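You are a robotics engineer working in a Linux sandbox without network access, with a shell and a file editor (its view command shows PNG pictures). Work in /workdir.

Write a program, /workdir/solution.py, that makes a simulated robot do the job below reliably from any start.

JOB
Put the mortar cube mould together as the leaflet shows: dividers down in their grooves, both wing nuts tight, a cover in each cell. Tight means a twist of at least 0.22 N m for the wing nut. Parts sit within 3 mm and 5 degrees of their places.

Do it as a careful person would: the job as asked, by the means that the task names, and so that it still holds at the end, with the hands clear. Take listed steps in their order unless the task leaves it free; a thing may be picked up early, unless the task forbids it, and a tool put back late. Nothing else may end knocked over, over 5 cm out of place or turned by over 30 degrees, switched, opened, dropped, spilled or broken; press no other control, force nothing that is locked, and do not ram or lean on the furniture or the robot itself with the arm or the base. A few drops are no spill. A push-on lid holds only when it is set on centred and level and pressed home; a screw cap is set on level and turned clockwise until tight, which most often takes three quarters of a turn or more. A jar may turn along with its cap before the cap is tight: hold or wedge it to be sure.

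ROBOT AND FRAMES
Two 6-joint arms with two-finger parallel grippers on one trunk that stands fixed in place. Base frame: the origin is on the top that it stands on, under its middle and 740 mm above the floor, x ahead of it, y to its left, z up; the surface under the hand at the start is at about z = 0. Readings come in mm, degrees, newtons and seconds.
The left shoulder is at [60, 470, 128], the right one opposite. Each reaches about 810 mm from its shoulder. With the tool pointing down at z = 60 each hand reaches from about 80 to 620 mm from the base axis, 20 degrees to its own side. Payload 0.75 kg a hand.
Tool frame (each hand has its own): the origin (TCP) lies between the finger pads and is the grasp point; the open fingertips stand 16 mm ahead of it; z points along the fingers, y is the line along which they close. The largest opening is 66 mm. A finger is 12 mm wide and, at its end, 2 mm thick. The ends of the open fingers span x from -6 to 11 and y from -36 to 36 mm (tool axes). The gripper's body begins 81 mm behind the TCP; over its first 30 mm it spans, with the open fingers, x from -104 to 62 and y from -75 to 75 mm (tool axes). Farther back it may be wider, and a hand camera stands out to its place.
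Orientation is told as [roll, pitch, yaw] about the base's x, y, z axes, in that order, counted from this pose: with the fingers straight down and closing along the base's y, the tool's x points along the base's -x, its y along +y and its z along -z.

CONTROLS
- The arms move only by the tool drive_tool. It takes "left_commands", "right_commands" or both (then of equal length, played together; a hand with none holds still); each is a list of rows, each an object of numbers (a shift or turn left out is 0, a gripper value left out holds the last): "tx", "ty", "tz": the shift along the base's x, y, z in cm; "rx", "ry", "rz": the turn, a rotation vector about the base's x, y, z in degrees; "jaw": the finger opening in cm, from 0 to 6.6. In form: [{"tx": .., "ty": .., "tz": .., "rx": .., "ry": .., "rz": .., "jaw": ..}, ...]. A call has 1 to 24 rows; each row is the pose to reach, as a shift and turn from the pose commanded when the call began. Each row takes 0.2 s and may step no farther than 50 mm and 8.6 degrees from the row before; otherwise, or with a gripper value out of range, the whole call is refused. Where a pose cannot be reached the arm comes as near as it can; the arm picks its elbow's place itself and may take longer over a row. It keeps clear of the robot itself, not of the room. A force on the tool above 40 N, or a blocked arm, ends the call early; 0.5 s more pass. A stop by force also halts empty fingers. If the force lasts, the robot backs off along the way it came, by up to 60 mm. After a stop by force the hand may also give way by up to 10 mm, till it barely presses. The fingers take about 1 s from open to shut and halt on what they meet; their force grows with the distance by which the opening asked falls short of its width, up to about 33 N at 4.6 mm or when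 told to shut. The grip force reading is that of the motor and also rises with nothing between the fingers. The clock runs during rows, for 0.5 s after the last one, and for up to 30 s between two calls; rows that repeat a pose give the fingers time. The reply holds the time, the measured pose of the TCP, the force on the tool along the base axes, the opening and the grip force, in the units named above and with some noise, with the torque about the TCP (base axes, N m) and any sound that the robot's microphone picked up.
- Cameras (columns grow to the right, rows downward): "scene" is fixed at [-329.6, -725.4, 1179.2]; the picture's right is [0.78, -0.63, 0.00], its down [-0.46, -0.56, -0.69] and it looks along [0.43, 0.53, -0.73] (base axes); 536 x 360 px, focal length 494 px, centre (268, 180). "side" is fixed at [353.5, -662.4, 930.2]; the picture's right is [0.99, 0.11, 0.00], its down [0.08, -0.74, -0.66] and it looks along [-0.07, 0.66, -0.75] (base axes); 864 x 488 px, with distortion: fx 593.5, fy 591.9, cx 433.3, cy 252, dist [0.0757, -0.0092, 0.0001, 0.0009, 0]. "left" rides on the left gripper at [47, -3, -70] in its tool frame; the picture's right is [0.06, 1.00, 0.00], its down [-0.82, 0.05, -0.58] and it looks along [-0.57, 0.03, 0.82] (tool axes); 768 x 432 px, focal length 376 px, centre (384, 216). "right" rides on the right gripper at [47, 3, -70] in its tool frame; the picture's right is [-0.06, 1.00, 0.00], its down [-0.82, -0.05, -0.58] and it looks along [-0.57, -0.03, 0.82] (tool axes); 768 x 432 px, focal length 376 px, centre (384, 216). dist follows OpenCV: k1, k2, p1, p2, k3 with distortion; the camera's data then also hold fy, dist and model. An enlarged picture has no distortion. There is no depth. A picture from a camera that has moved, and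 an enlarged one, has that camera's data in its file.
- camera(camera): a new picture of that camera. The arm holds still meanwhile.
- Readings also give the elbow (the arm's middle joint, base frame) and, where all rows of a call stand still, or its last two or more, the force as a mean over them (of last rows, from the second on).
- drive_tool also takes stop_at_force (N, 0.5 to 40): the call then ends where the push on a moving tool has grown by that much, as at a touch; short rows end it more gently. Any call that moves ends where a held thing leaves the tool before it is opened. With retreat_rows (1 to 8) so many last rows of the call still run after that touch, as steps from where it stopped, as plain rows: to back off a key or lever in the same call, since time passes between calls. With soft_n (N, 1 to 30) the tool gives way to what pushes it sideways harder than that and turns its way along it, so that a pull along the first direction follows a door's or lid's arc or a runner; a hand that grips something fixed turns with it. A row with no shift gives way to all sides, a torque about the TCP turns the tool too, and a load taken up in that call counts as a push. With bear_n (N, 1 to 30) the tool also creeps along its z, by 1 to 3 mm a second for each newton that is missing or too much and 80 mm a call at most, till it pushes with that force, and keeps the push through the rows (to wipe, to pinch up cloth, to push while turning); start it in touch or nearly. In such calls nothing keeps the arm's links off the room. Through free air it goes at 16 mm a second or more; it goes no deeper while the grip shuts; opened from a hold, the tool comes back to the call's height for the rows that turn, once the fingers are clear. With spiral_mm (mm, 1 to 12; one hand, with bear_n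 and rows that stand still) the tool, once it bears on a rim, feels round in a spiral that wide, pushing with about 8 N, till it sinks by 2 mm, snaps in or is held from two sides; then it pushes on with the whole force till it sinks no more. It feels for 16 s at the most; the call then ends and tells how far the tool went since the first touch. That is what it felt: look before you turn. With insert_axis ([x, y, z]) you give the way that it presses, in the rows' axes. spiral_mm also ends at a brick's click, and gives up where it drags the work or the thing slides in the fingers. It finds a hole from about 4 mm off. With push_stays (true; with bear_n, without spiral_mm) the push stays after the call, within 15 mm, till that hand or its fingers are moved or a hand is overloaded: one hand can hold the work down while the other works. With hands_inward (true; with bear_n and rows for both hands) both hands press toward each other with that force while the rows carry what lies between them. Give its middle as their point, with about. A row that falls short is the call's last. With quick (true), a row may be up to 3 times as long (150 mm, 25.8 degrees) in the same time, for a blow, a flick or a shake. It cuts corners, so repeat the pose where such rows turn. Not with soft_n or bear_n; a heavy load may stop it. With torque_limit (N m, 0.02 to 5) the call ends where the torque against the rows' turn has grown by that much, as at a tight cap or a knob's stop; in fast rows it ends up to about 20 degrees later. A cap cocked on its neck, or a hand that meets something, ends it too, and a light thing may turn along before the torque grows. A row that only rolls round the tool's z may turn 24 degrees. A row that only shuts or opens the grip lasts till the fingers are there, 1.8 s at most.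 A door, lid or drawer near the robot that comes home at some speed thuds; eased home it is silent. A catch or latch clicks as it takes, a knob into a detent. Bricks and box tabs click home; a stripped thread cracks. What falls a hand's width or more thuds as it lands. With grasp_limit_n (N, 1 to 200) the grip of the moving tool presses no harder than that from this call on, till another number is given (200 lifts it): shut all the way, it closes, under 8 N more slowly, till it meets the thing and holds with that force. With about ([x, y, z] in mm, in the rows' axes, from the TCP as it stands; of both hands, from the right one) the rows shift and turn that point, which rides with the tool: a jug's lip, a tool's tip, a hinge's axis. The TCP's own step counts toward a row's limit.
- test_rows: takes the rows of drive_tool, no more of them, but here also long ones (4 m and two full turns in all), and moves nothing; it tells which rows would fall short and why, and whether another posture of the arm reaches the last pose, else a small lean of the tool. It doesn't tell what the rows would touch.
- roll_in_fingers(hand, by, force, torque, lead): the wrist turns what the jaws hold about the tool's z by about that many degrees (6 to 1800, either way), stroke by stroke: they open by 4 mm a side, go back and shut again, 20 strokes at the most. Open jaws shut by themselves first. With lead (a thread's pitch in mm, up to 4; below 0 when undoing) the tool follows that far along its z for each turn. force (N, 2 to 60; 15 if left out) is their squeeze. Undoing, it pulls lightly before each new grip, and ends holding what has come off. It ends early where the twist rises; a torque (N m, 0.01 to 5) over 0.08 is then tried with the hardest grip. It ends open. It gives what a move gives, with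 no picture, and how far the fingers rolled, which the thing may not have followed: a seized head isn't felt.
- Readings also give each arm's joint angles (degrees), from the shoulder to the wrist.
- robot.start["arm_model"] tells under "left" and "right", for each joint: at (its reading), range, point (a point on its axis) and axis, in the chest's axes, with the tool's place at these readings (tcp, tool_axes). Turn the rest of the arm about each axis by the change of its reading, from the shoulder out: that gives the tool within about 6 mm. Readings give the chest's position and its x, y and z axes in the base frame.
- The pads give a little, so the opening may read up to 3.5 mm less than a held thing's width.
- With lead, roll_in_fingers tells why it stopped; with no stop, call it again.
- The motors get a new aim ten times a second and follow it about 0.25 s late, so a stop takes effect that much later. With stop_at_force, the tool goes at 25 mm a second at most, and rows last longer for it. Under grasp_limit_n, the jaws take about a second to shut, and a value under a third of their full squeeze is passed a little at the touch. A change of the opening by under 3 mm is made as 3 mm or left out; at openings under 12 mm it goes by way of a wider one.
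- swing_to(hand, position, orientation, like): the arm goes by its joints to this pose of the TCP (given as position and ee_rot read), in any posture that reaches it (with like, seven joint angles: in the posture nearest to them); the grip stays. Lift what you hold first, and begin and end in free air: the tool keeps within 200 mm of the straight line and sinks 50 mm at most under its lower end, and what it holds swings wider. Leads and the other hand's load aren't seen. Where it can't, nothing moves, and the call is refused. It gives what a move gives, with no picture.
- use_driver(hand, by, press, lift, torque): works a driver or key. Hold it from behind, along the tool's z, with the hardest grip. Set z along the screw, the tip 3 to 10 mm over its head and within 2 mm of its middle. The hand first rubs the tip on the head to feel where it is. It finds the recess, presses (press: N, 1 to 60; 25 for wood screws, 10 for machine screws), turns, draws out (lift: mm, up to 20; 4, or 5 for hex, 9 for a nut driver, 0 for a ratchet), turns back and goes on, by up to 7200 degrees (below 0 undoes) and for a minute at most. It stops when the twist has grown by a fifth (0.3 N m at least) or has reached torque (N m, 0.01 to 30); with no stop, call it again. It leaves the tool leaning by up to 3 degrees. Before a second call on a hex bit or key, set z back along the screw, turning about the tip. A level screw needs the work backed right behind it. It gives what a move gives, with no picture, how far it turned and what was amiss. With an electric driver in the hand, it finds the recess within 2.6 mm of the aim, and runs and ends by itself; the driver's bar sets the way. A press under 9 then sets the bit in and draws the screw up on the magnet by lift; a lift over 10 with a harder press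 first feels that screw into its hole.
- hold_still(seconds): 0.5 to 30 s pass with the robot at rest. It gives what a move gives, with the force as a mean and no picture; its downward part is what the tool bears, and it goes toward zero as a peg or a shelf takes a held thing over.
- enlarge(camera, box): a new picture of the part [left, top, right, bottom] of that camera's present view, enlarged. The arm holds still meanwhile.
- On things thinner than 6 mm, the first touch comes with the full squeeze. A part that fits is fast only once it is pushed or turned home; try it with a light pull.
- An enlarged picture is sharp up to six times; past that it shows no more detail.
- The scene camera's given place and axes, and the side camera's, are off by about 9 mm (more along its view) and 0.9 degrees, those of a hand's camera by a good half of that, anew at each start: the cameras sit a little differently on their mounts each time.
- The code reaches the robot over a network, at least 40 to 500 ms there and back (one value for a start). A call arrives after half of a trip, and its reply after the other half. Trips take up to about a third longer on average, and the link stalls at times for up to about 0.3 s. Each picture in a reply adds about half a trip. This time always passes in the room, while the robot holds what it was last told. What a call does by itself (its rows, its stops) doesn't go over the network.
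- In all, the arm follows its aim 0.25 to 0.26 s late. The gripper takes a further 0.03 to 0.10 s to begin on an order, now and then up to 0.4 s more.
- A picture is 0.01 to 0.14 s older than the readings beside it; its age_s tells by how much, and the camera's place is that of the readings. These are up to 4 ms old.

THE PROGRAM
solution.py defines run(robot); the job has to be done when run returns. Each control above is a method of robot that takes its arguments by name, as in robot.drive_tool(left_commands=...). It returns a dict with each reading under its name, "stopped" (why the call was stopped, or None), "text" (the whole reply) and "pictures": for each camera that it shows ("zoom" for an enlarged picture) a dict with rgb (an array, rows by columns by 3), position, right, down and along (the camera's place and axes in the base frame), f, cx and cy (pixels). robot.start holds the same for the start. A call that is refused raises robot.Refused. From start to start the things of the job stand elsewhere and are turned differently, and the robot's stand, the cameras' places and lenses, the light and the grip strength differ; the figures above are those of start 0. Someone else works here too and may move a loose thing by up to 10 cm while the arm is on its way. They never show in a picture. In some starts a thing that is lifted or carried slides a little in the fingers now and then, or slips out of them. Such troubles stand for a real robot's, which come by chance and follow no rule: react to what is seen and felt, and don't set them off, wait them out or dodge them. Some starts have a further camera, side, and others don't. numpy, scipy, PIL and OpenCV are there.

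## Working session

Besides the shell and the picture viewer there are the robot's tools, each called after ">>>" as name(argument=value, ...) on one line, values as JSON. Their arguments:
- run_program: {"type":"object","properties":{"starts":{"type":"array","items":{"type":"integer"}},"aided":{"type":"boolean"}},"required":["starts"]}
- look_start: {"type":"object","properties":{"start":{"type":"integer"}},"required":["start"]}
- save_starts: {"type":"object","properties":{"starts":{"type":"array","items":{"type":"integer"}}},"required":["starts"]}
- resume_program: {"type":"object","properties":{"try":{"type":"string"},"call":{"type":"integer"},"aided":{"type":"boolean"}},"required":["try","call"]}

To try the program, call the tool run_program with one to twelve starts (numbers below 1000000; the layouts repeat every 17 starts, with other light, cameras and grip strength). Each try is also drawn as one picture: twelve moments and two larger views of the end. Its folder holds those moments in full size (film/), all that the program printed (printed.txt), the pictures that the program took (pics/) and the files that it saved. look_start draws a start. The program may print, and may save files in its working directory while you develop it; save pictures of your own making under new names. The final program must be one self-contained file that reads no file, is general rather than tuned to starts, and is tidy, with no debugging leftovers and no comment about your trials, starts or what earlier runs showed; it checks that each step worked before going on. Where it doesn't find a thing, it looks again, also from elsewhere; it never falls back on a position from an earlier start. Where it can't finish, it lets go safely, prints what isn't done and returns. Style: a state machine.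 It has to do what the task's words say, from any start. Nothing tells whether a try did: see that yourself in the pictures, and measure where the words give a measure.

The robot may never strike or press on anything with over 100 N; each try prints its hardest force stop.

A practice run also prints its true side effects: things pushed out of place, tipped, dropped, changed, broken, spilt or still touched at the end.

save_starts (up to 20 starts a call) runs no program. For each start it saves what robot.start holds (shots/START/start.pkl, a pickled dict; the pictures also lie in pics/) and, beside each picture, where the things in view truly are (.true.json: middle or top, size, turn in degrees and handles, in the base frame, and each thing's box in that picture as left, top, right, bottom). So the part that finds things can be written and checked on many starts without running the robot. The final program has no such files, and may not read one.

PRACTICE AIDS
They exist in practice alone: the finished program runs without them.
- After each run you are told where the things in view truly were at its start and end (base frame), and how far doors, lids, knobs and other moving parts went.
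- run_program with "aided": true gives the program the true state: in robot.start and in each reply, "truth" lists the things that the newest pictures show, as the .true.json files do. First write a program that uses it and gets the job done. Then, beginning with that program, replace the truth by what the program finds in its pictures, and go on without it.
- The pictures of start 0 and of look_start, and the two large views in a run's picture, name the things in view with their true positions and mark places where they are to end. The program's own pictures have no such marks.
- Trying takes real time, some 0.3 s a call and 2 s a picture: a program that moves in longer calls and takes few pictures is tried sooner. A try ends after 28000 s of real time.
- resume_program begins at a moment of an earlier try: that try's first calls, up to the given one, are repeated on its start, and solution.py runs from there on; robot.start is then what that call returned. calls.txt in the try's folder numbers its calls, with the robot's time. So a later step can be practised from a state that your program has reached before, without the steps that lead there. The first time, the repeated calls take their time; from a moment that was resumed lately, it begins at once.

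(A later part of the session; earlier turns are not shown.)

```bash
cd /workdir && git status --short | head -20 && wc -l src/*.py exp/*.py tools/*.py && cat mk.sh
```

```text
   229 src/a_geometry.py
   173 src/b_parts.py
   273 src/c_vision.py
   128 src/c_vision_find.py
   259 src/d_arm.py
   174 src/e_bench.py
   153 src/g_plan.py
    41 exp/base.py
    19 exp/e1.py
    19 exp/e10.py
    33 exp/e11.py
    50 exp/e12.py
     6 exp/e13.py
    15 exp/e14.py
    12 exp/e15.py
    25 exp/e16.py
    35 exp/e2.py
    39 exp/e3.py
    12 exp/e4.py
    15 exp/e5.py
     7 exp/e6.py
     8 exp/e7.py
    15 exp/e8.py
     9 exp/e9.py
    60 exp/hooks.py
    27 exp/kin.py
    57 exp/skills.py
    36 exp/wr.py
    15 tools/common.py
     6 tools/data.py
     8 tools/dev.py
    15 tools/j.py
    23 tools/ortho.py
     7 tools/sh.py
    52 tools/shapes_dev.py
    20 tools/t1.py
    25 tools/t10.py
    19 tools/t11.py
    22 tools/t12.py
    20 tools/t13.py
    16 tools/t14.py
    46 tools/t2.py
    41 tools/t3.py
    40 tools/t4.py
    15 tools/t5.py
    11 tools/t6.py
    27 tools/t7.py
    21 tools/t8.py
    36 tools/t9.py
  2414 total
#!/bin/bash
# mk.sh [experiment]: builds solution.py
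cd /workdir
if [ -z "$1" ]; then cat src/*.py > solution.py; else cat src/*.py exp/hooks.py $(for e in "$@"; do echo exp/$e.py; done) > solution.py; fi
python -m py_compile solution.py && rm -rf __pycache__
```

```bash
cd /workdir && cat src/a_geometry.py src/b_parts.py
```

```text
import copy
import itertools
from enum import Enum, auto

import cv2
import numpy as np
from scipy import ndimage
from scipy.spatial import ConvexHull
from scipy.spatial.transform import Rotation

# ---------------------------------------------------------------- geometry

X, Y, Z = np.eye(3)
DOWN = np.diag([-1.0, 1.0, -1.0])
norm, inv = np.linalg.norm, np.linalg.inv


def unit(v):
    return v / np.maximum(norm(v, axis=-1, keepdims=True), 1e-12)


def turn(vector):
    """Rotation matrix of a rotation vector in degrees."""
    return cv2.Rodrigues(np.radians(np.asarray(vector, float)))[0]


def turn_of(R):
    """Rotation vector in degrees of a rotation matrix."""
    return Rotation.from_matrix(R[:3, :3]).as_rotvec(degrees=True)


def spin(axis, degrees):
    """Rotation matrices about a unit axis, for one angle or an array of them."""
    x, y, z = axis
    a, K = np.radians(np.asarray(degrees, float))[..., None, None], np.array([[0, -z, y], [z, 0, -x], [-y, x, 0]])
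    return np.eye(3) + np.sin(a) * K + (1 - np.cos(a)) * (K @ K)


def frame(p=(0, 0, 0), R=np.eye(3)):
    T = np.zeros(np.broadcast_shapes(np.shape(p)[:-1], R.shape[:-2]) + (4, 4))
    T[..., :3, :3], T[..., :3, 3], T[..., 3, 3] = R, p, 1
    return T


def flat(x, y, yaw, z=0.0):
    return frame((x, y, z), spin(Z, yaw))


def carry(T, points):
    return np.asarray(points, float) @ T[:3, :3].T + T[:3, 3]


def nudge(T, step):
    """T shifted and turned (mm, degrees) in its own axes."""
    return T @ frame(step[:3], turn(step[3:]))


def step_between(A, B):
    D = inv(A) @ B
    return np.r_[D[:3, 3], turn_of(D)]


def shifted(T, v):
    return frame(T[..., :3, 3] + v, T[..., :3, :3])


def yaw_of(T):
    return np.degrees(np.arctan2(T[1, 0], T[0, 0]))


def angle(a, b):
    return np.degrees(np.arccos(np.clip(unit(a) @ unit(b), -1, 1)))


def wrap(a, period=360):
    return (a + period / 2) % period - period / 2


def corners(low, high):
    return np.array(list(itertools.product(*zip(low, high))), float)


class Solid:
    """A convex body, given by points that span it."""

    def __init__(self, points):
        hull = ConvexHull(points)
        self.points = hull.points[hull.vertices]
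        self.triangles = hull.points[hull.simplices]
        self.planes = np.unique(hull.equations.round(5), axis=0)
        self.middle = (self.points.min(0) + self.points.max(0)) / 2
        self.radius = norm(self.points - self.middle, axis=1).max()

    def hides(self, points, eye):
        """Which of the points the body hides from the eye."""
        ray = points - eye
        to_middle = self.middle - eye
        t = np.clip(ray @ to_middle / np.einsum("ij,ij->i", ray, ray), 0, 1)
        near = norm(ray * t[:, None] - to_middle, axis=1) < self.radius
        if near.any():
            start = self.planes[:, :3] @ eye + self.planes[:, 3]
            slope = ray[near] @ self.planes[:, :3].T
            slope[np.abs(slope) < 1e-9] = 1e-9
            t = -start / slope
            enter = np.where(slope < 0, t, 0).max(1)
            leave = np.where(slope > 0, t, 1).min(1)
            near[near] = np.maximum(enter, 0) < np.minimum(leave, 1)
        return near

    def distance(self, points):
        return (points @ self.planes[:, :3].T + self.planes[:, 3]).max(-1)

    def skin(self, spacing):
        """Points all over its surface."""
        points = []
        for a, b, c in self.triangles:
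            n = int(max(norm(b - a), norm(c - a), norm(c - b)) / spacing) + 1
            u, v = np.triu_indices(n + 1)
            points.append(a + np.outer(u / n, b - a) + np.outer(1 - v / n, c - a))
        points = np.vstack(points)
        return np.vstack([self.points, points[np.unique(np.round(points / spacing), axis=0, return_index=True)[1]]])


class Shape:
    """A rigid part: sampled edges that a camera can see, and convex solids."""

    SPACING = 0.7

    def __init__(self, name, paint, weight=0.0, period=360):
        self.name, self.paint, self.weight, self.period = name, paint, weight, period
        self.runs, self.cones, self.solids = [], [], []

    def _add(self, *columns):
        self.runs.append(np.stack(np.broadcast_arrays(*columns), 1))

    def edge(self, a, b, n1, n2, hollow=False):
        """A straight edge between two faces with the outward normals n1 and n2."""
        a, b, n1, n2 = (np.asarray(v, float) for v in (a, b, n1, n2))
        length = norm(b - a)
        count = int(length / self.SPACING + 0.618) + 1
        t = (np.arange(count) + 0.5) / count
        for piece in np.array_split(t, int(length / 43.3) + 1):
            self._faces(a + piece[:, None] * (b - a), unit(b - a), n1, n2, hollow)

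    def _faces(self, points, tangent, n1, n2, hollow):
        cos = np.sum(n1 * n2, -1, keepdims=True)
        sign = 1 if hollow else -1
        self._add(points, tangent, n1, n2, sign * unit(n2 - cos * n1), sign * unit(n1 - cos * n2))

    def rim(self, x, y, z, r, up=1, bore=False, hollow=False):
        """The circle where a level face meets an upright cylinder or bore."""
        for quarter in np.array_split(np.linspace(0, 2 * np.pi, 64, endpoint=False), 4):
            out = np.c_[np.cos(quarter), np.sin(quarter), 0 * quarter]
            self._faces([x, y, z] + r * out, np.cross(Z, out), Z * up, -out if bore else out, hollow)

    def outline(self, points, normal, depth, skip=(), back=True):
        """Edges of a prism: points go anticlockwise round its face, and it reaches depth behind."""
        points, normal = np.asarray(points, float), np.asarray(normal, float)
        along = np.roll(points, -1, 0) - points
        out = unit(np.cross(along, normal))
        for k, p in enumerate(points):
            q = p - normal * depth
            if k not in skip:
                self.edge(p, p + along[k], normal, out[k])
                if back:
                    self.edge(q, q + along[k], -normal, out[k])
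                if (k - 1) % len(points) not in skip:
                    self.edge(p, q, out[k - 1], out[k], np.cross(along[k - 1], along[k]) @ normal < 0)

    def block(self, low, high):
        self.solids.append(Solid(corners(low, high)))

    def box(self, low, high, **how):
        (x0, y0, z0), (x1, y1, z1) = low, high
        self.outline([(x0, y0, z1), (x1, y0, z1), (x1, y1, z1), (x0, y1, z1)], Z, z1 - z0, **how)
        self.block(low, high)

    def cone(self, x, y, z0, r0, z1, r1, seen=True):
        """An upright cylinder or cone, whose outline depends on the view."""
        if seen:
            self.cones.append((x, y, z0, r0, z1, r1))
        a = np.linspace(0, 2 * np.pi, 12, endpoint=False)
        self.solids.append(Solid(np.vstack([np.c_[x + r * np.cos(a), y + r * np.sin(a), z + 0 * a]
                                            for z, r in ((z0, r0), (z1, r1))])))

    def finish(self, spacing=6.0):
        self.points = np.vstack([s.points for s in self.solids])
        self.middle = (self.points.min(0) + self.points.max(0)) / 2
        self.radius = norm(self.points - self.middle, axis=1).max()
        self.skin = np.vstack([s.skin(spacing) for s in self.solids])
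        self.samples = np.concatenate(self.runs + [np.zeros((0, 6, 3))])
        self.run_of = np.repeat(np.arange(len(self.runs)), [len(r) for r in self.runs])
        return self

    def edges_for(self, eye):
        """Samples (point, tangent, two normals, two ways into the faces) and their run numbers."""
        samples, runs, run = [self.samples], [self.run_of], len(self.runs)
        for x, y, z0, r0, z1, r1 in self.cones:
            dx, dy = eye[0] - x, eye[1] - y
            cos = (r0 + (r1 - r0) * (eye[2] - z0) / (z1 - z0)) / max(np.hypot(dx, dy), 1e-6)
            count = int((z1 - z0) / self.SPACING + 0.618) + 1
            t = ((np.arange(count) + 0.5) / count)[:, None]
            for side in (-1, 1) if abs(cos) < 0.9 else ():
                a = np.arctan2(dy, dx) + side * np.arccos(cos)
                out = np.array([np.cos(a), np.sin(a), 0])
                low, high = [x, y, z0] + r0 * out, [x, y, z1] + r1 * out
                facing = unit(eye - low) * 0.3
                samples.append(np.stack(np.broadcast_arrays(
                    low + t * (high - low), unit(high - low), out + facing, out - facing, -out, -out), 1))
                runs.append(np.full(count, run))
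                run += 1
        return np.concatenate(samples), np.concatenate(runs).astype(int)

    def hides(self, points, eye):
        hidden = np.zeros(len(points), bool)
        ray = points - eye
        t = np.clip(ray @ (self.middle - eye) / np.einsum("ij,ij->i", ray, ray), 0, 1)
        near = np.flatnonzero(norm(eye + ray * t[:, None] - self.middle, axis=1) < self.radius)
        for solid in self.solids:
            if len(near):
                behind = solid.hides(points[near], eye)
                hidden[near[behind]] = True
                near = near[~behind]
        return hidden

    def distance(self, points):
        """How far the nearest of the points is from the shape; below 0 inside it."""
        return min(s.distance(points).min() for s in self.solids)


# ---------------------------------------------------------------- the kit and the gripper (mm, N)

PLATE_TOP, PIN_TOP, STUD_TOP = 14.0, 27.5, 97.0
STUD_X, PIN_X, PIN_Y = 126.0, 99.0, 32.0
GROOVES, CELLS = (-84.0, -28.0, 28.0, 84.0), (-56.0, 0.0, 56.0)
WALL_TOP = PLATE_TOP + 50
LUG_TOP = WALL_TOP + 6
SPACER_TOP = LUG_TOP + 20
RACK_FLOOR, RACK_SLOTS = 6.0, (-54.0, -18.0, 18.0, 54.0)
PLUG = 6.0
PITCH = 1.25


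def plate_shape():
    s = Shape("plate", "grey", period=180)
    s.box((-144.6, -54.6, 0), (144.6, 54.6, PLATE_TOP))
    for a in (-1, 1):
        s.cone(a * STUD_X, 0, PLATE_TOP, 3.95, STUD_TOP - 2, 3.95)
        s.cone(a * STUD_X, 0, STUD_TOP - 2, 3.95, STUD_TOP, 3.1, seen=False)
        s.rim(a * STUD_X, 0, STUD_TOP, 3.1)
        for y in (-PIN_Y, PIN_Y):
            s.cone(a * PIN_X, y, PLATE_TOP, 2.85, PIN_TOP - 3.5, 2.85)
            s.cone(a * PIN_X, y, PIN_TOP - 3.5, 2.85, PIN_TOP, 1.2)
            s.rim(a * PIN_X, y, PIN_TOP, 1.2)
            s.rim(a * PIN_X, y, PLATE_TOP, 2.85, hollow=True)
    return s.finish()


def wall_shape():
    """Its grooves are on its -y side."""
    s = Shape("wall", "grey", 3.8)
    half, thick, groove, floor = 108, 6.95, 3.6, -3.05
    face = [(-half, -thick)]
    for x in GROOVES:
        face += [(x - groove, -thick), (x - groove, floor), (x + groove, floor), (x + groove, -thick)]
    face += [(half, -thick)]
    s.outline([(x, y, 50) for x, y in face + [(half, thick), (-half, thick)]], Z, 50)
    s.block((-half, floor, 0), (half, thick, 50))
    for (x0, _), (x1, _) in zip(face[::4], face[1::4]):
        s.block((x0, -thick, 0), (x1, 0, 50))
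    for x in (-PIN_X, PIN_X):
        s.rim(x, 0, 50, 3.5, bore=True)
    return s.finish()


def divider_shape():
    s = Shape("divider", "brass", 1.0, 180)
    s.box((-2.85, -28.35, 0), (2.85, 28.35, 50))
    return s.finish()


def collar_shape():
    s = Shape("collar", "blue", 1.5, 180)
    (x0, y0), (x1, y1), top, lug = (85.6, 29.5), (89.45, 33.4), 19.8, 5.8
    s.outline([(-x1, -y1, top), (x1, -y1, top), (x1, y1, top), (-x1, y1, top)], Z, top)
    s.outline([(-x0, -y0, top), (-x0, y0, top), (x0, y0, top), (x0, -y0, top)], Z, top)
    for a in (-1, 1):
        s.block((-x1, a * y0, 0), (x1, a * y1, top))
        s.block((a * x0, -y1, 0), (a * x1, y1, top))
        s.box((a * x1, -a * 18, 0), (a * 141, a * 18, lug), skip=(3,))
        s.rim(a * STUD_X, 0, lug, 4.8, bore=True)
        s.edge((a * x1, -18, lug), (a * x1, 18, lug), Z, a * X, hollow=True)
    return s.finish()


def spacer_shape():
    s = Shape("spacer", "dark", 0.2, 0)
    s.cone(0, 0, 0, 11, 20, 11)
    for z, up in ((0, -1), (20, 1)):
        s.rim(0, 0, z, 11, up)
        s.rim(0, 0, z, 4.4, up, bore=True)
    return s.finish()


def nut_shape():
    """Its wings stand out along x."""
    s = Shape("wing nut", "grey", 0.3, 180)
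    s.cone(0, 0, 0, 9.05, 12.35, 9.05)
    for z, up in ((0, -1), (12.35, 1)):
        s.rim(0, 0, z, 9.05, up)
        s.rim(0, 0, z, 4.25, up, bore=True)
    for a in (-1, 1):
        wing = np.array([(a * x, -a * 2.1, z) for x, z in
                         ((8.85, 3), (15.1, 5.75), (21.85, 14.5), (21.8, 24), (14.1, 24), (7.5, 12.35))])
        s.outline(wing, -a * Y, 4.2, skip=(5,))
        s.solids.append(Solid(np.vstack([wing, wing * [1, -1, 1]])))
    return s.finish()


def cover_shape():
    s = Shape("cover", "orange", 0.4, 90)
    s.box((-23.3, -23.3, 0), (23.3, 23.3, PLUG))
    s.box((-26.7, -26.7, PLUG), (26.7, 26.7, 9.7))
    s.cone(0, 0, 9.7, 8.5, 21, 8.5)
    s.cone(0, 0, 24, 10.2, 38, 10.2)
    s.cone(0, 0, 21, 8.5, 40, 9.5, seen=False)
    s.rim(0, 0, 9.7, 8.5, hollow=True)
    s.rim(0, 0, 39.3, 9.5)
    return s.finish()


def rack_shape():
    s = Shape("rack", "wood", period=180)
    s.box((-70, -34.9, 0), (70, 34.9, 5.5))
    ends = [-70] + [x + a * 4 for x in RACK_SLOTS for a in (-1, 1)] + [70]
    for x0, x1 in zip(ends[::2], ends[1::2]):
        s.box((x0, -34.9, 5.5), (x1, 34.9, 15.5), back=False)
    return s.finish()


def finger_shape(side):
    """In the tool's axes, with its pad at y = 0."""
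    s = Shape("finger", "dark")
    front, back, heel, tip, knuckle = np.array(
        [(9, 0, 16), (-0.7, 0, 16), (-23.2, 6.1, -45), (9.1, 1.9, 16), (18.4, 21.5, -30)]) * [1, side, 1]
    s.edge(front, back, -side * Y, Z)
    s.edge(back, heel, -side * Y, -X)
    s.edge(tip, tip + 0.8 * (knuckle - tip), X, side * Y + 0.3 * Z)
    rest = np.array([(-0.7, 1.9, 16), (-23.2, 28, -45), (18, 2, -45), (18, 28, -45)]) * [1, side, 1]
    s.solids.append(Solid(np.vstack([front, back, heel, tip, knuckle, rest])))
    s.block((-23, side * 2, -78), (21, side * 30, -42))
    return s.finish()


def palm_shape():
    s = Shape("palm", "dark")
    s.block((-26, -76, -115), (31, 76, -74))
    s.block((-106, -24, -150), (-26, 24, -82))
    s.block((31, -16, -92), (63, 16, -58))
    s.block((-36, -40, -235), (36, 40, -115))
    return s.finish(13)


def leaflet_shape():
    """Its foot runs along y, and it leans back along x."""
    s = Shape("leaflet", "white")
    up, half = np.array([152, 0, 262.5]), 213.3 * Y
    s.outline([half, -half, up - half, up + half], unit(np.cross(up, Y)), 2, back=False)
    for share in np.arange(0, 1, 0.05):
        low, high = share * up, (share + 0.05) * up
        s.solids.append(Solid([p + side * half for p in (low, high, low + 4 * X, high + 4 * X) for side in (-1, 1)]))
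    s.solids.append(Solid([p + side * half for p in (4 * X, 190 * X, 40 * Z + 190 * X, 40 * Z + 25 * X) for side in (-1, 1)]))
    return s.finish(40)


def stand_shape():
    """The robot's post and the feet of its arms, with the room that the arms keep from them."""
    s = Shape("stand", "dark")
    s.cone(0, 0, 0, 60, 90, 60, seen=False)
    s.cone(0, 0, 90, 40, 800, 40, seen=False)
    for y in (-470, 470):
        s.cone(60, y, 0, 115, 150, 115, seen=False)
    return s.finish(200)


def limb_shape(length):
    s = Shape("limb", "dark")
    s.block((-45, -45, -40), (45, 45, length + 45))
    return s.finish(200)


def block_shape(low, high):
    s = Shape("block", "dark")
    s.block(low, high)
    return s.finish(500)


PLATE, WALL, DIVIDER, COLLAR = plate_shape(), wall_shape(), divider_shape(), collar_shape()
SPACER, NUT, COVER, RACK = spacer_shape(), nut_shape(), cover_shape(), rack_shape()
FINGERS, PALM, LIMB = {side: finger_shape(side) for side in (-1, 1)}, palm_shape(), limb_shape(303)
LEAFLET, STAND = leaflet_shape(), stand_shape()
UPRIGHT, LYING = np.eye(4), frame((0, 12, 9), spin(X, 90))
```

```bash
cd /workdir && cat src/c_vision.py
```

```text
# ---------------------------------------------------------------- fitting shapes to pictures


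class Pose:
    """A rigid transform that a fit may change; sigma is its doubt in its own axes (mm, degrees)."""

    def __init__(self, T, sigma):
        self.expect(T, sigma)

    def expect(self, T, sigma):
        self.T, self.prior = T.copy(), T.copy()
        sigma = np.asarray(sigma, float)
        self.sigma = np.repeat(sigma, 3) if len(sigma) == 2 else sigma
        self.spread = np.diag(self.sigma ** 2)

    @property
    def doubt(self):
        return np.sqrt(np.diag(self.spread))


def chained(chain):
    T = np.eye(4)
    for link in chain:
        T = T @ (link.T if isinstance(link, Pose) else link)
    return T


class Body:
    """A shape at the end of a chain of transforms."""

    def __init__(self, shape, *chain):
        self.shape, self.chain = shape, chain

    @property
    def T(self):
        return chained(self.chain)

    def distance(self, other):
        return min(a.shape.distance(carry(inv(a.T) @ b.T, b.shape.skin)) for a, b in ((self, other), (other, self)))


def paints(rgb):
    """How much each colour looks like each kind of surface, from 0 to 1."""
    r, g, b = np.moveaxis(np.asarray(rgb, np.float32) + 3, -1, 0)
    warm, yellow, blue = np.log(r / g), np.log(g / b), np.log(b / r)

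    def above(value, limit, width):
        return np.clip((value - limit) / width + 0.5, 0, 1)

    return {
        "orange": above(warm, 0.52, 0.2) * above(yellow, 0.25, 0.2),
        "brass": above(yellow, 0.55, 0.3) * above(-warm, -0.52, 0.2),
        "wood": above(-blue, 0.3, 0.2) * above(-warm, -0.55, 0.2),
        "blue": above(blue, 0.3, 0.2),
        "grey": above(-np.abs(blue), -0.45, 0.2),
        "dark": above(-np.abs(blue), -0.3, 0.2) * above(-g, -130, 60),
        "white": above(-np.abs(blue), -0.45, 0.2) * above(g, 90, 40),
    }


class View:
    """One picture, the chain that leads to its camera, and what stands in it."""

    def __init__(self, picture, *chain):
        rgb = picture["rgb"]
        self.f, self.centre = picture["f"], np.array([picture["cx"], picture["cy"]]) - 0.5
        if np.any(picture.get("dist", 0)):
            lens = np.array([[self.f, 0, self.centre[0]], [0, picture.get("fy", self.f), self.centre[1]], [0, 0, 1]])
            plain = lens.copy()
            plain[1, 1] = self.f
            rgb = cv2.undistort(rgb, lens, np.asarray(picture["dist"], float), None, plain)
        self.rgb, self.chain = rgb, chain
        self.size = np.array(rgb.shape[1::-1])
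        self.bodies, self.screens = [], []
        self._levels = {}

    @property
    def T(self):
        return chained(self.chain)

    def level(self, step):
        """The picture, smoothed for reading it at steps of so many pixels."""
        if step not in self._levels:
            self._levels[step] = cv2.GaussianBlur(self.rgb.astype(np.float32), (0, 0), 0.6 * step)
        return self._levels[step]

    def project(self, points):
        local = carry(inv(self.T), points)
        depth = np.maximum(local[..., 2], 1e-3)
        return self.centre + self.f * local[..., :2] / depth[..., None], depth

    def inside(self, pixels, margin=2):
        return np.all((pixels > margin) & (pixels < self.size - 1 - margin), -1)

    def hidden(self, points, but=()):
        eye, hidden = self.T[:3, 3], np.zeros(len(points), bool)
        for body in self.bodies + self.screens:
            if body not in but:
                back = inv(body.T)
                hidden |= body.shape.hides(carry(back, points), carry(back, eye))
        return hidden

    def read(self, pixels, step=1):
        pixels = pixels.astype(np.float32)
        return cv2.remap(self.level(step), pixels[..., 0], pixels[..., 1], cv2.INTER_LINEAR,
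                         borderMode=cv2.BORDER_REPLICATE)


def camera_frame(picture):
    R = np.array([picture["right"], picture["down"], picture["along"]], float).T
    u, _, v = np.linalg.svd(R)
    return frame(picture["position"], u @ v)


class Edges:
    """The edge samples of one body that one view should show, and what it shows near them."""

    PEAKS = 4

    def __init__(self, view, body, spacing=5.0):
        self.view, self.body = view, body
        T, camera = body.T, view.T
        eye = carry(inv(T), camera[:3, 3])
        s, run = body.shape.edges_for(eye)
        ray = unit(eye - s[:, 0])
        front = np.einsum("nkj,nj->nk", s[:, 2:4], ray) > 0.03
        pixels, depth = view.project(carry(T, s[:, 0]))
        tangent = view.project(carry(T, s[:, 0] + 0.1 * s[:, 1]))[0] - pixels
        keep = front.any(1) & (depth > 15) & view.inside(pixels) & (norm(np.cross(s[:, 1], ray), axis=1) > 0.2)
        stride = norm(np.diff(pixels, axis=0, prepend=pixels[:1]), axis=1).clip(0, spacing)
        keep &= np.diff(np.floor(np.cumsum(stride) / spacing + 1e-6), prepend=-1) > 0
        index = np.flatnonzero(keep)
        if len(index):
            lifted = s[index, 0] + 0.15 * unit(s[index, 2] + s[index, 3]) + 0.6 * ray[index]
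            index = index[~view.hidden(carry(T, lifted))]
        self.index, self.local, self.run = index, s[index, 0], run[index]
        self.pixels, self.scale = pixels[index], view.f / depth[index]
        self.tangent = unit(tangent[index])
        self.normal = self.tangent[:, ::-1] * [-1, 1]
        reach = [np.sum((view.project(carry(T, self.local + 0.1 * s[index, k]))[0] - self.pixels) * self.normal, 1)
                 for k in (4, 5)]
        self.painted = [np.any([front[index, k] & (side * reach[k] > 0) for k in (0, 1)], 0) for side in (-1, 1)]

    def __len__(self):
        return len(self.index)

    def offsets(self):
        """How far each sample has moved across its edge since it was laid out, in pixels."""
        return np.sum((self.view.project(carry(self.body.T, self.local))[0] - self.pixels) * self.normal, 1)

    def slopes(self, columns, count):
        """Change of those offsets with each free number of the poses."""
        points, camera = carry(self.body.T, self.local), self.view.T
        local = carry(inv(camera), points)
        g = np.c_[self.normal, -np.sum(self.normal * local[:, :2], 1) / local[:, 2]]
        g = (g * (self.view.f / local[:, 2:])) @ camera[:3, :3].T
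        J = np.zeros((len(self), count))
        for chain, sign in ((self.body.chain, 1), (self.view.chain, -1)):
            for k, link in enumerate(chain):
                if isinstance(link, Pose) and link in columns:
                    W = chained(chain[:k + 1])
                    block = np.c_[g @ W[:3, :3], np.radians(np.cross(points - W[:3, 3], g) @ W[:3, :3])]
                    J[:, columns[link]] += sign * block[:, link.sigma > 0]
        return J

    def search(self, reach):
        """Find the colour steps within reach pixels across each sample."""
        self.step = step = int(np.clip(2 ** np.ceil(np.log2(max(reach / 24, 1))), 1, 8))
        half = int(reach / step) + 4
        across = np.arange(-half, half + 1) * step
        line = self.pixels[:, None] + across[:, None] * self.normal[:, None]
        colour = np.mean([self.view.read(line + t * step * self.tangent[:, None], step) for t in (-1.6, 0, 1.6)], 0)
        level = np.sqrt(colour + 10)
        change = np.zeros(colour.shape[:2])
        change[:, 1:-1] = norm(level[:, 2:] - level[:, :-2], axis=2)
        change[~self.view.inside(line, 0)] = 0
        strength = change ** 2 / (change ** 2 + 0.6 ** 2)
        paint = paints(colour)[self.body.shape.paint]
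        for side, painted in zip((2, -2), self.painted):
            strength[painted] *= 0.15 + 0.85 * np.roll(paint[painted], side, 1)
        left, right = np.roll(change, 1, 1), np.roll(change, -1, 1)
        strength[(change <= left) | (change < right) | (change < 0.15)] = 0
        strength[:, :2] = strength[:, -2:] = 0
        place = across + step * 0.5 * (right - left) / np.maximum(2 * change - left - right, 1e-6)
        best = np.argsort(-strength * (1 - 0.3 * np.abs(across) / across[-1]), 1)[:, :self.PEAKS]
        self.strength = np.take_along_axis(strength, best, 1)
        self.found = np.where(self.strength > 0, np.take_along_axis(place, best, 1), 1e3)
        self.tolerance = np.hypot(0.7 * step, 0.2 * self.scale)
        shared = np.bincount(self.run)[self.run]
        self.weight = 1 / ((0.4 * step) ** 2 + shared * ((0.2 * step) ** 2 + (0.08 * self.scale) ** 2))

    def matches(self):
        """For each sample, from 0 to 1, how well the picture shows an edge where it now lies."""
        miss = (self.found - self.offsets()[:, None]) / (1.5 * self.tolerance[:, None])
        return (np.minimum(self.strength * 1.6, 1) * np.exp(-0.5 * miss ** 2)).max(1)


class Fit:
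    """Moves the given poses till the edges of the views' bodies lie on the pictures' edges."""

    def __init__(self, views, poses, rounds=3, spacing=5.0, reach=90):
        self.columns, self.count = {}, 0
        for pose in poses:
            free = int(np.sum(pose.sigma > 0))
            self.columns[pose] = slice(self.count, self.count + free)
            self.count += free
        self.sigma = np.concatenate([p.sigma[p.sigma > 0] for p in poses] + [[]])
        self.random = np.random.default_rng(0)
        spread = np.diag(self.sigma ** 2)
        for k in range(rounds):
            self.edges = [e for v in views for b in v.bodies if len(e := Edges(v, b, spacing))]
            if not self.edges:
                return
            J = [e.slopes(self.columns, self.count) for e in self.edges]
            doubts = [np.sqrt(np.einsum("ij,ij->i", j @ spread, j)) for j in J]
            for e, doubt in zip(self.edges, doubts):
                e.search(np.clip(2.5 * np.percentile(doubt, 80) + 0.6 * e.scale.mean(), 5, reach))
            if self.count:
                covariance = self._solve(np.vstack(J), np.concatenate(doubts), spread, 24 if k == 0 else 6)
                spread = 0.02 * spread + 9 * covariance
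        for pose, columns in self.columns.items():
            pose.spread = np.zeros((6, 6))
            pose.spread[np.ix_(pose.sigma > 0, pose.sigma > 0)] = covariance[columns, columns]

    def _solve(self, J, doubt, spread, tries):
        found, strength, tolerance, weight = (
            np.concatenate([getattr(e, name) for e in self.edges])
            for name in ("found", "strength", "tolerance", "weight"))
        away = np.concatenate([step_between(p.prior, p.T)[p.sigma > 0] for p in self.columns])
        prior = self.sigma ** -2
        worth = 0.25 * np.sqrt(np.minimum(weight * tolerance ** 2, 1))

        def likeness(steps, width):
            miss = (found - (steps @ J.T)[..., None]) / width[:, None]
            return strength * np.exp(-0.5 * np.minimum(miss * miss, 60))

        def score(steps, width):
            return 4 * likeness(steps, width).max(-1) @ worth - 0.5 * (away + steps) ** 2 @ prior

        def improve(steps, width):
            like = likeness(steps, width)
            total = like.sum(-1)
            aim = (like * found).sum(-1) / np.maximum(total, 1e-12)
            w = weight * (tolerance / width) ** 2 * total / (total + 0.25)
            H = np.array([(J.T * row) @ J for row in w]) + np.diag(prior)
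            return np.linalg.solve(H, ((w * aim) @ J - prior * away)[..., None])[..., 0], H

        root = np.linalg.cholesky(spread + 1e-12 * np.eye(self.count))
        draws = self.random.standard_normal((12 * tries, self.count)) @ root.T
        draws = draws[np.argsort(-score(draws, np.hypot(tolerance, 0.3 * doubt)))[:tries]]
        steps = np.vstack([np.zeros(self.count), draws])
        for part in (0.5, 0.35, 0.25, 0.17, 0.11, 0.07, 0.04, 0.02):
            steps = improve(steps, np.hypot(tolerance, part * doubt))[0]
        steps = np.vstack([np.zeros(self.count), steps])
        steps = steps[np.argsort(-score(steps, 1.5 * tolerance))[:3]]
        for part in (1.5, 1.2, 1, 1, 1):
            steps, H = improve(steps, part * tolerance)
        best = np.argmax(score(steps, tolerance))
        for pose, columns in self.columns.items():
            step = np.zeros(6)
            step[pose.sigma > 0] = steps[best, columns]
            pose.T = nudge(pose.T, step)
        return np.linalg.inv(H[best])

    def support(self, shape=None, link=None, view=None):
        """The share of the chosen edges that the pictures confirm, and their length in mm."""
        chosen = [e for e in self.edges if shape in (None, e.body.shape) and view in (None, e.view)
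                  and (link is None or any(link is other for other in e.body.chain))]
        if not chosen:
            return 0.0, 0.0
        length = np.concatenate([5 / e.scale for e in chosen])
        return float(np.concatenate([e.matches() for e in chosen]).mean()), float(length.sum())
```

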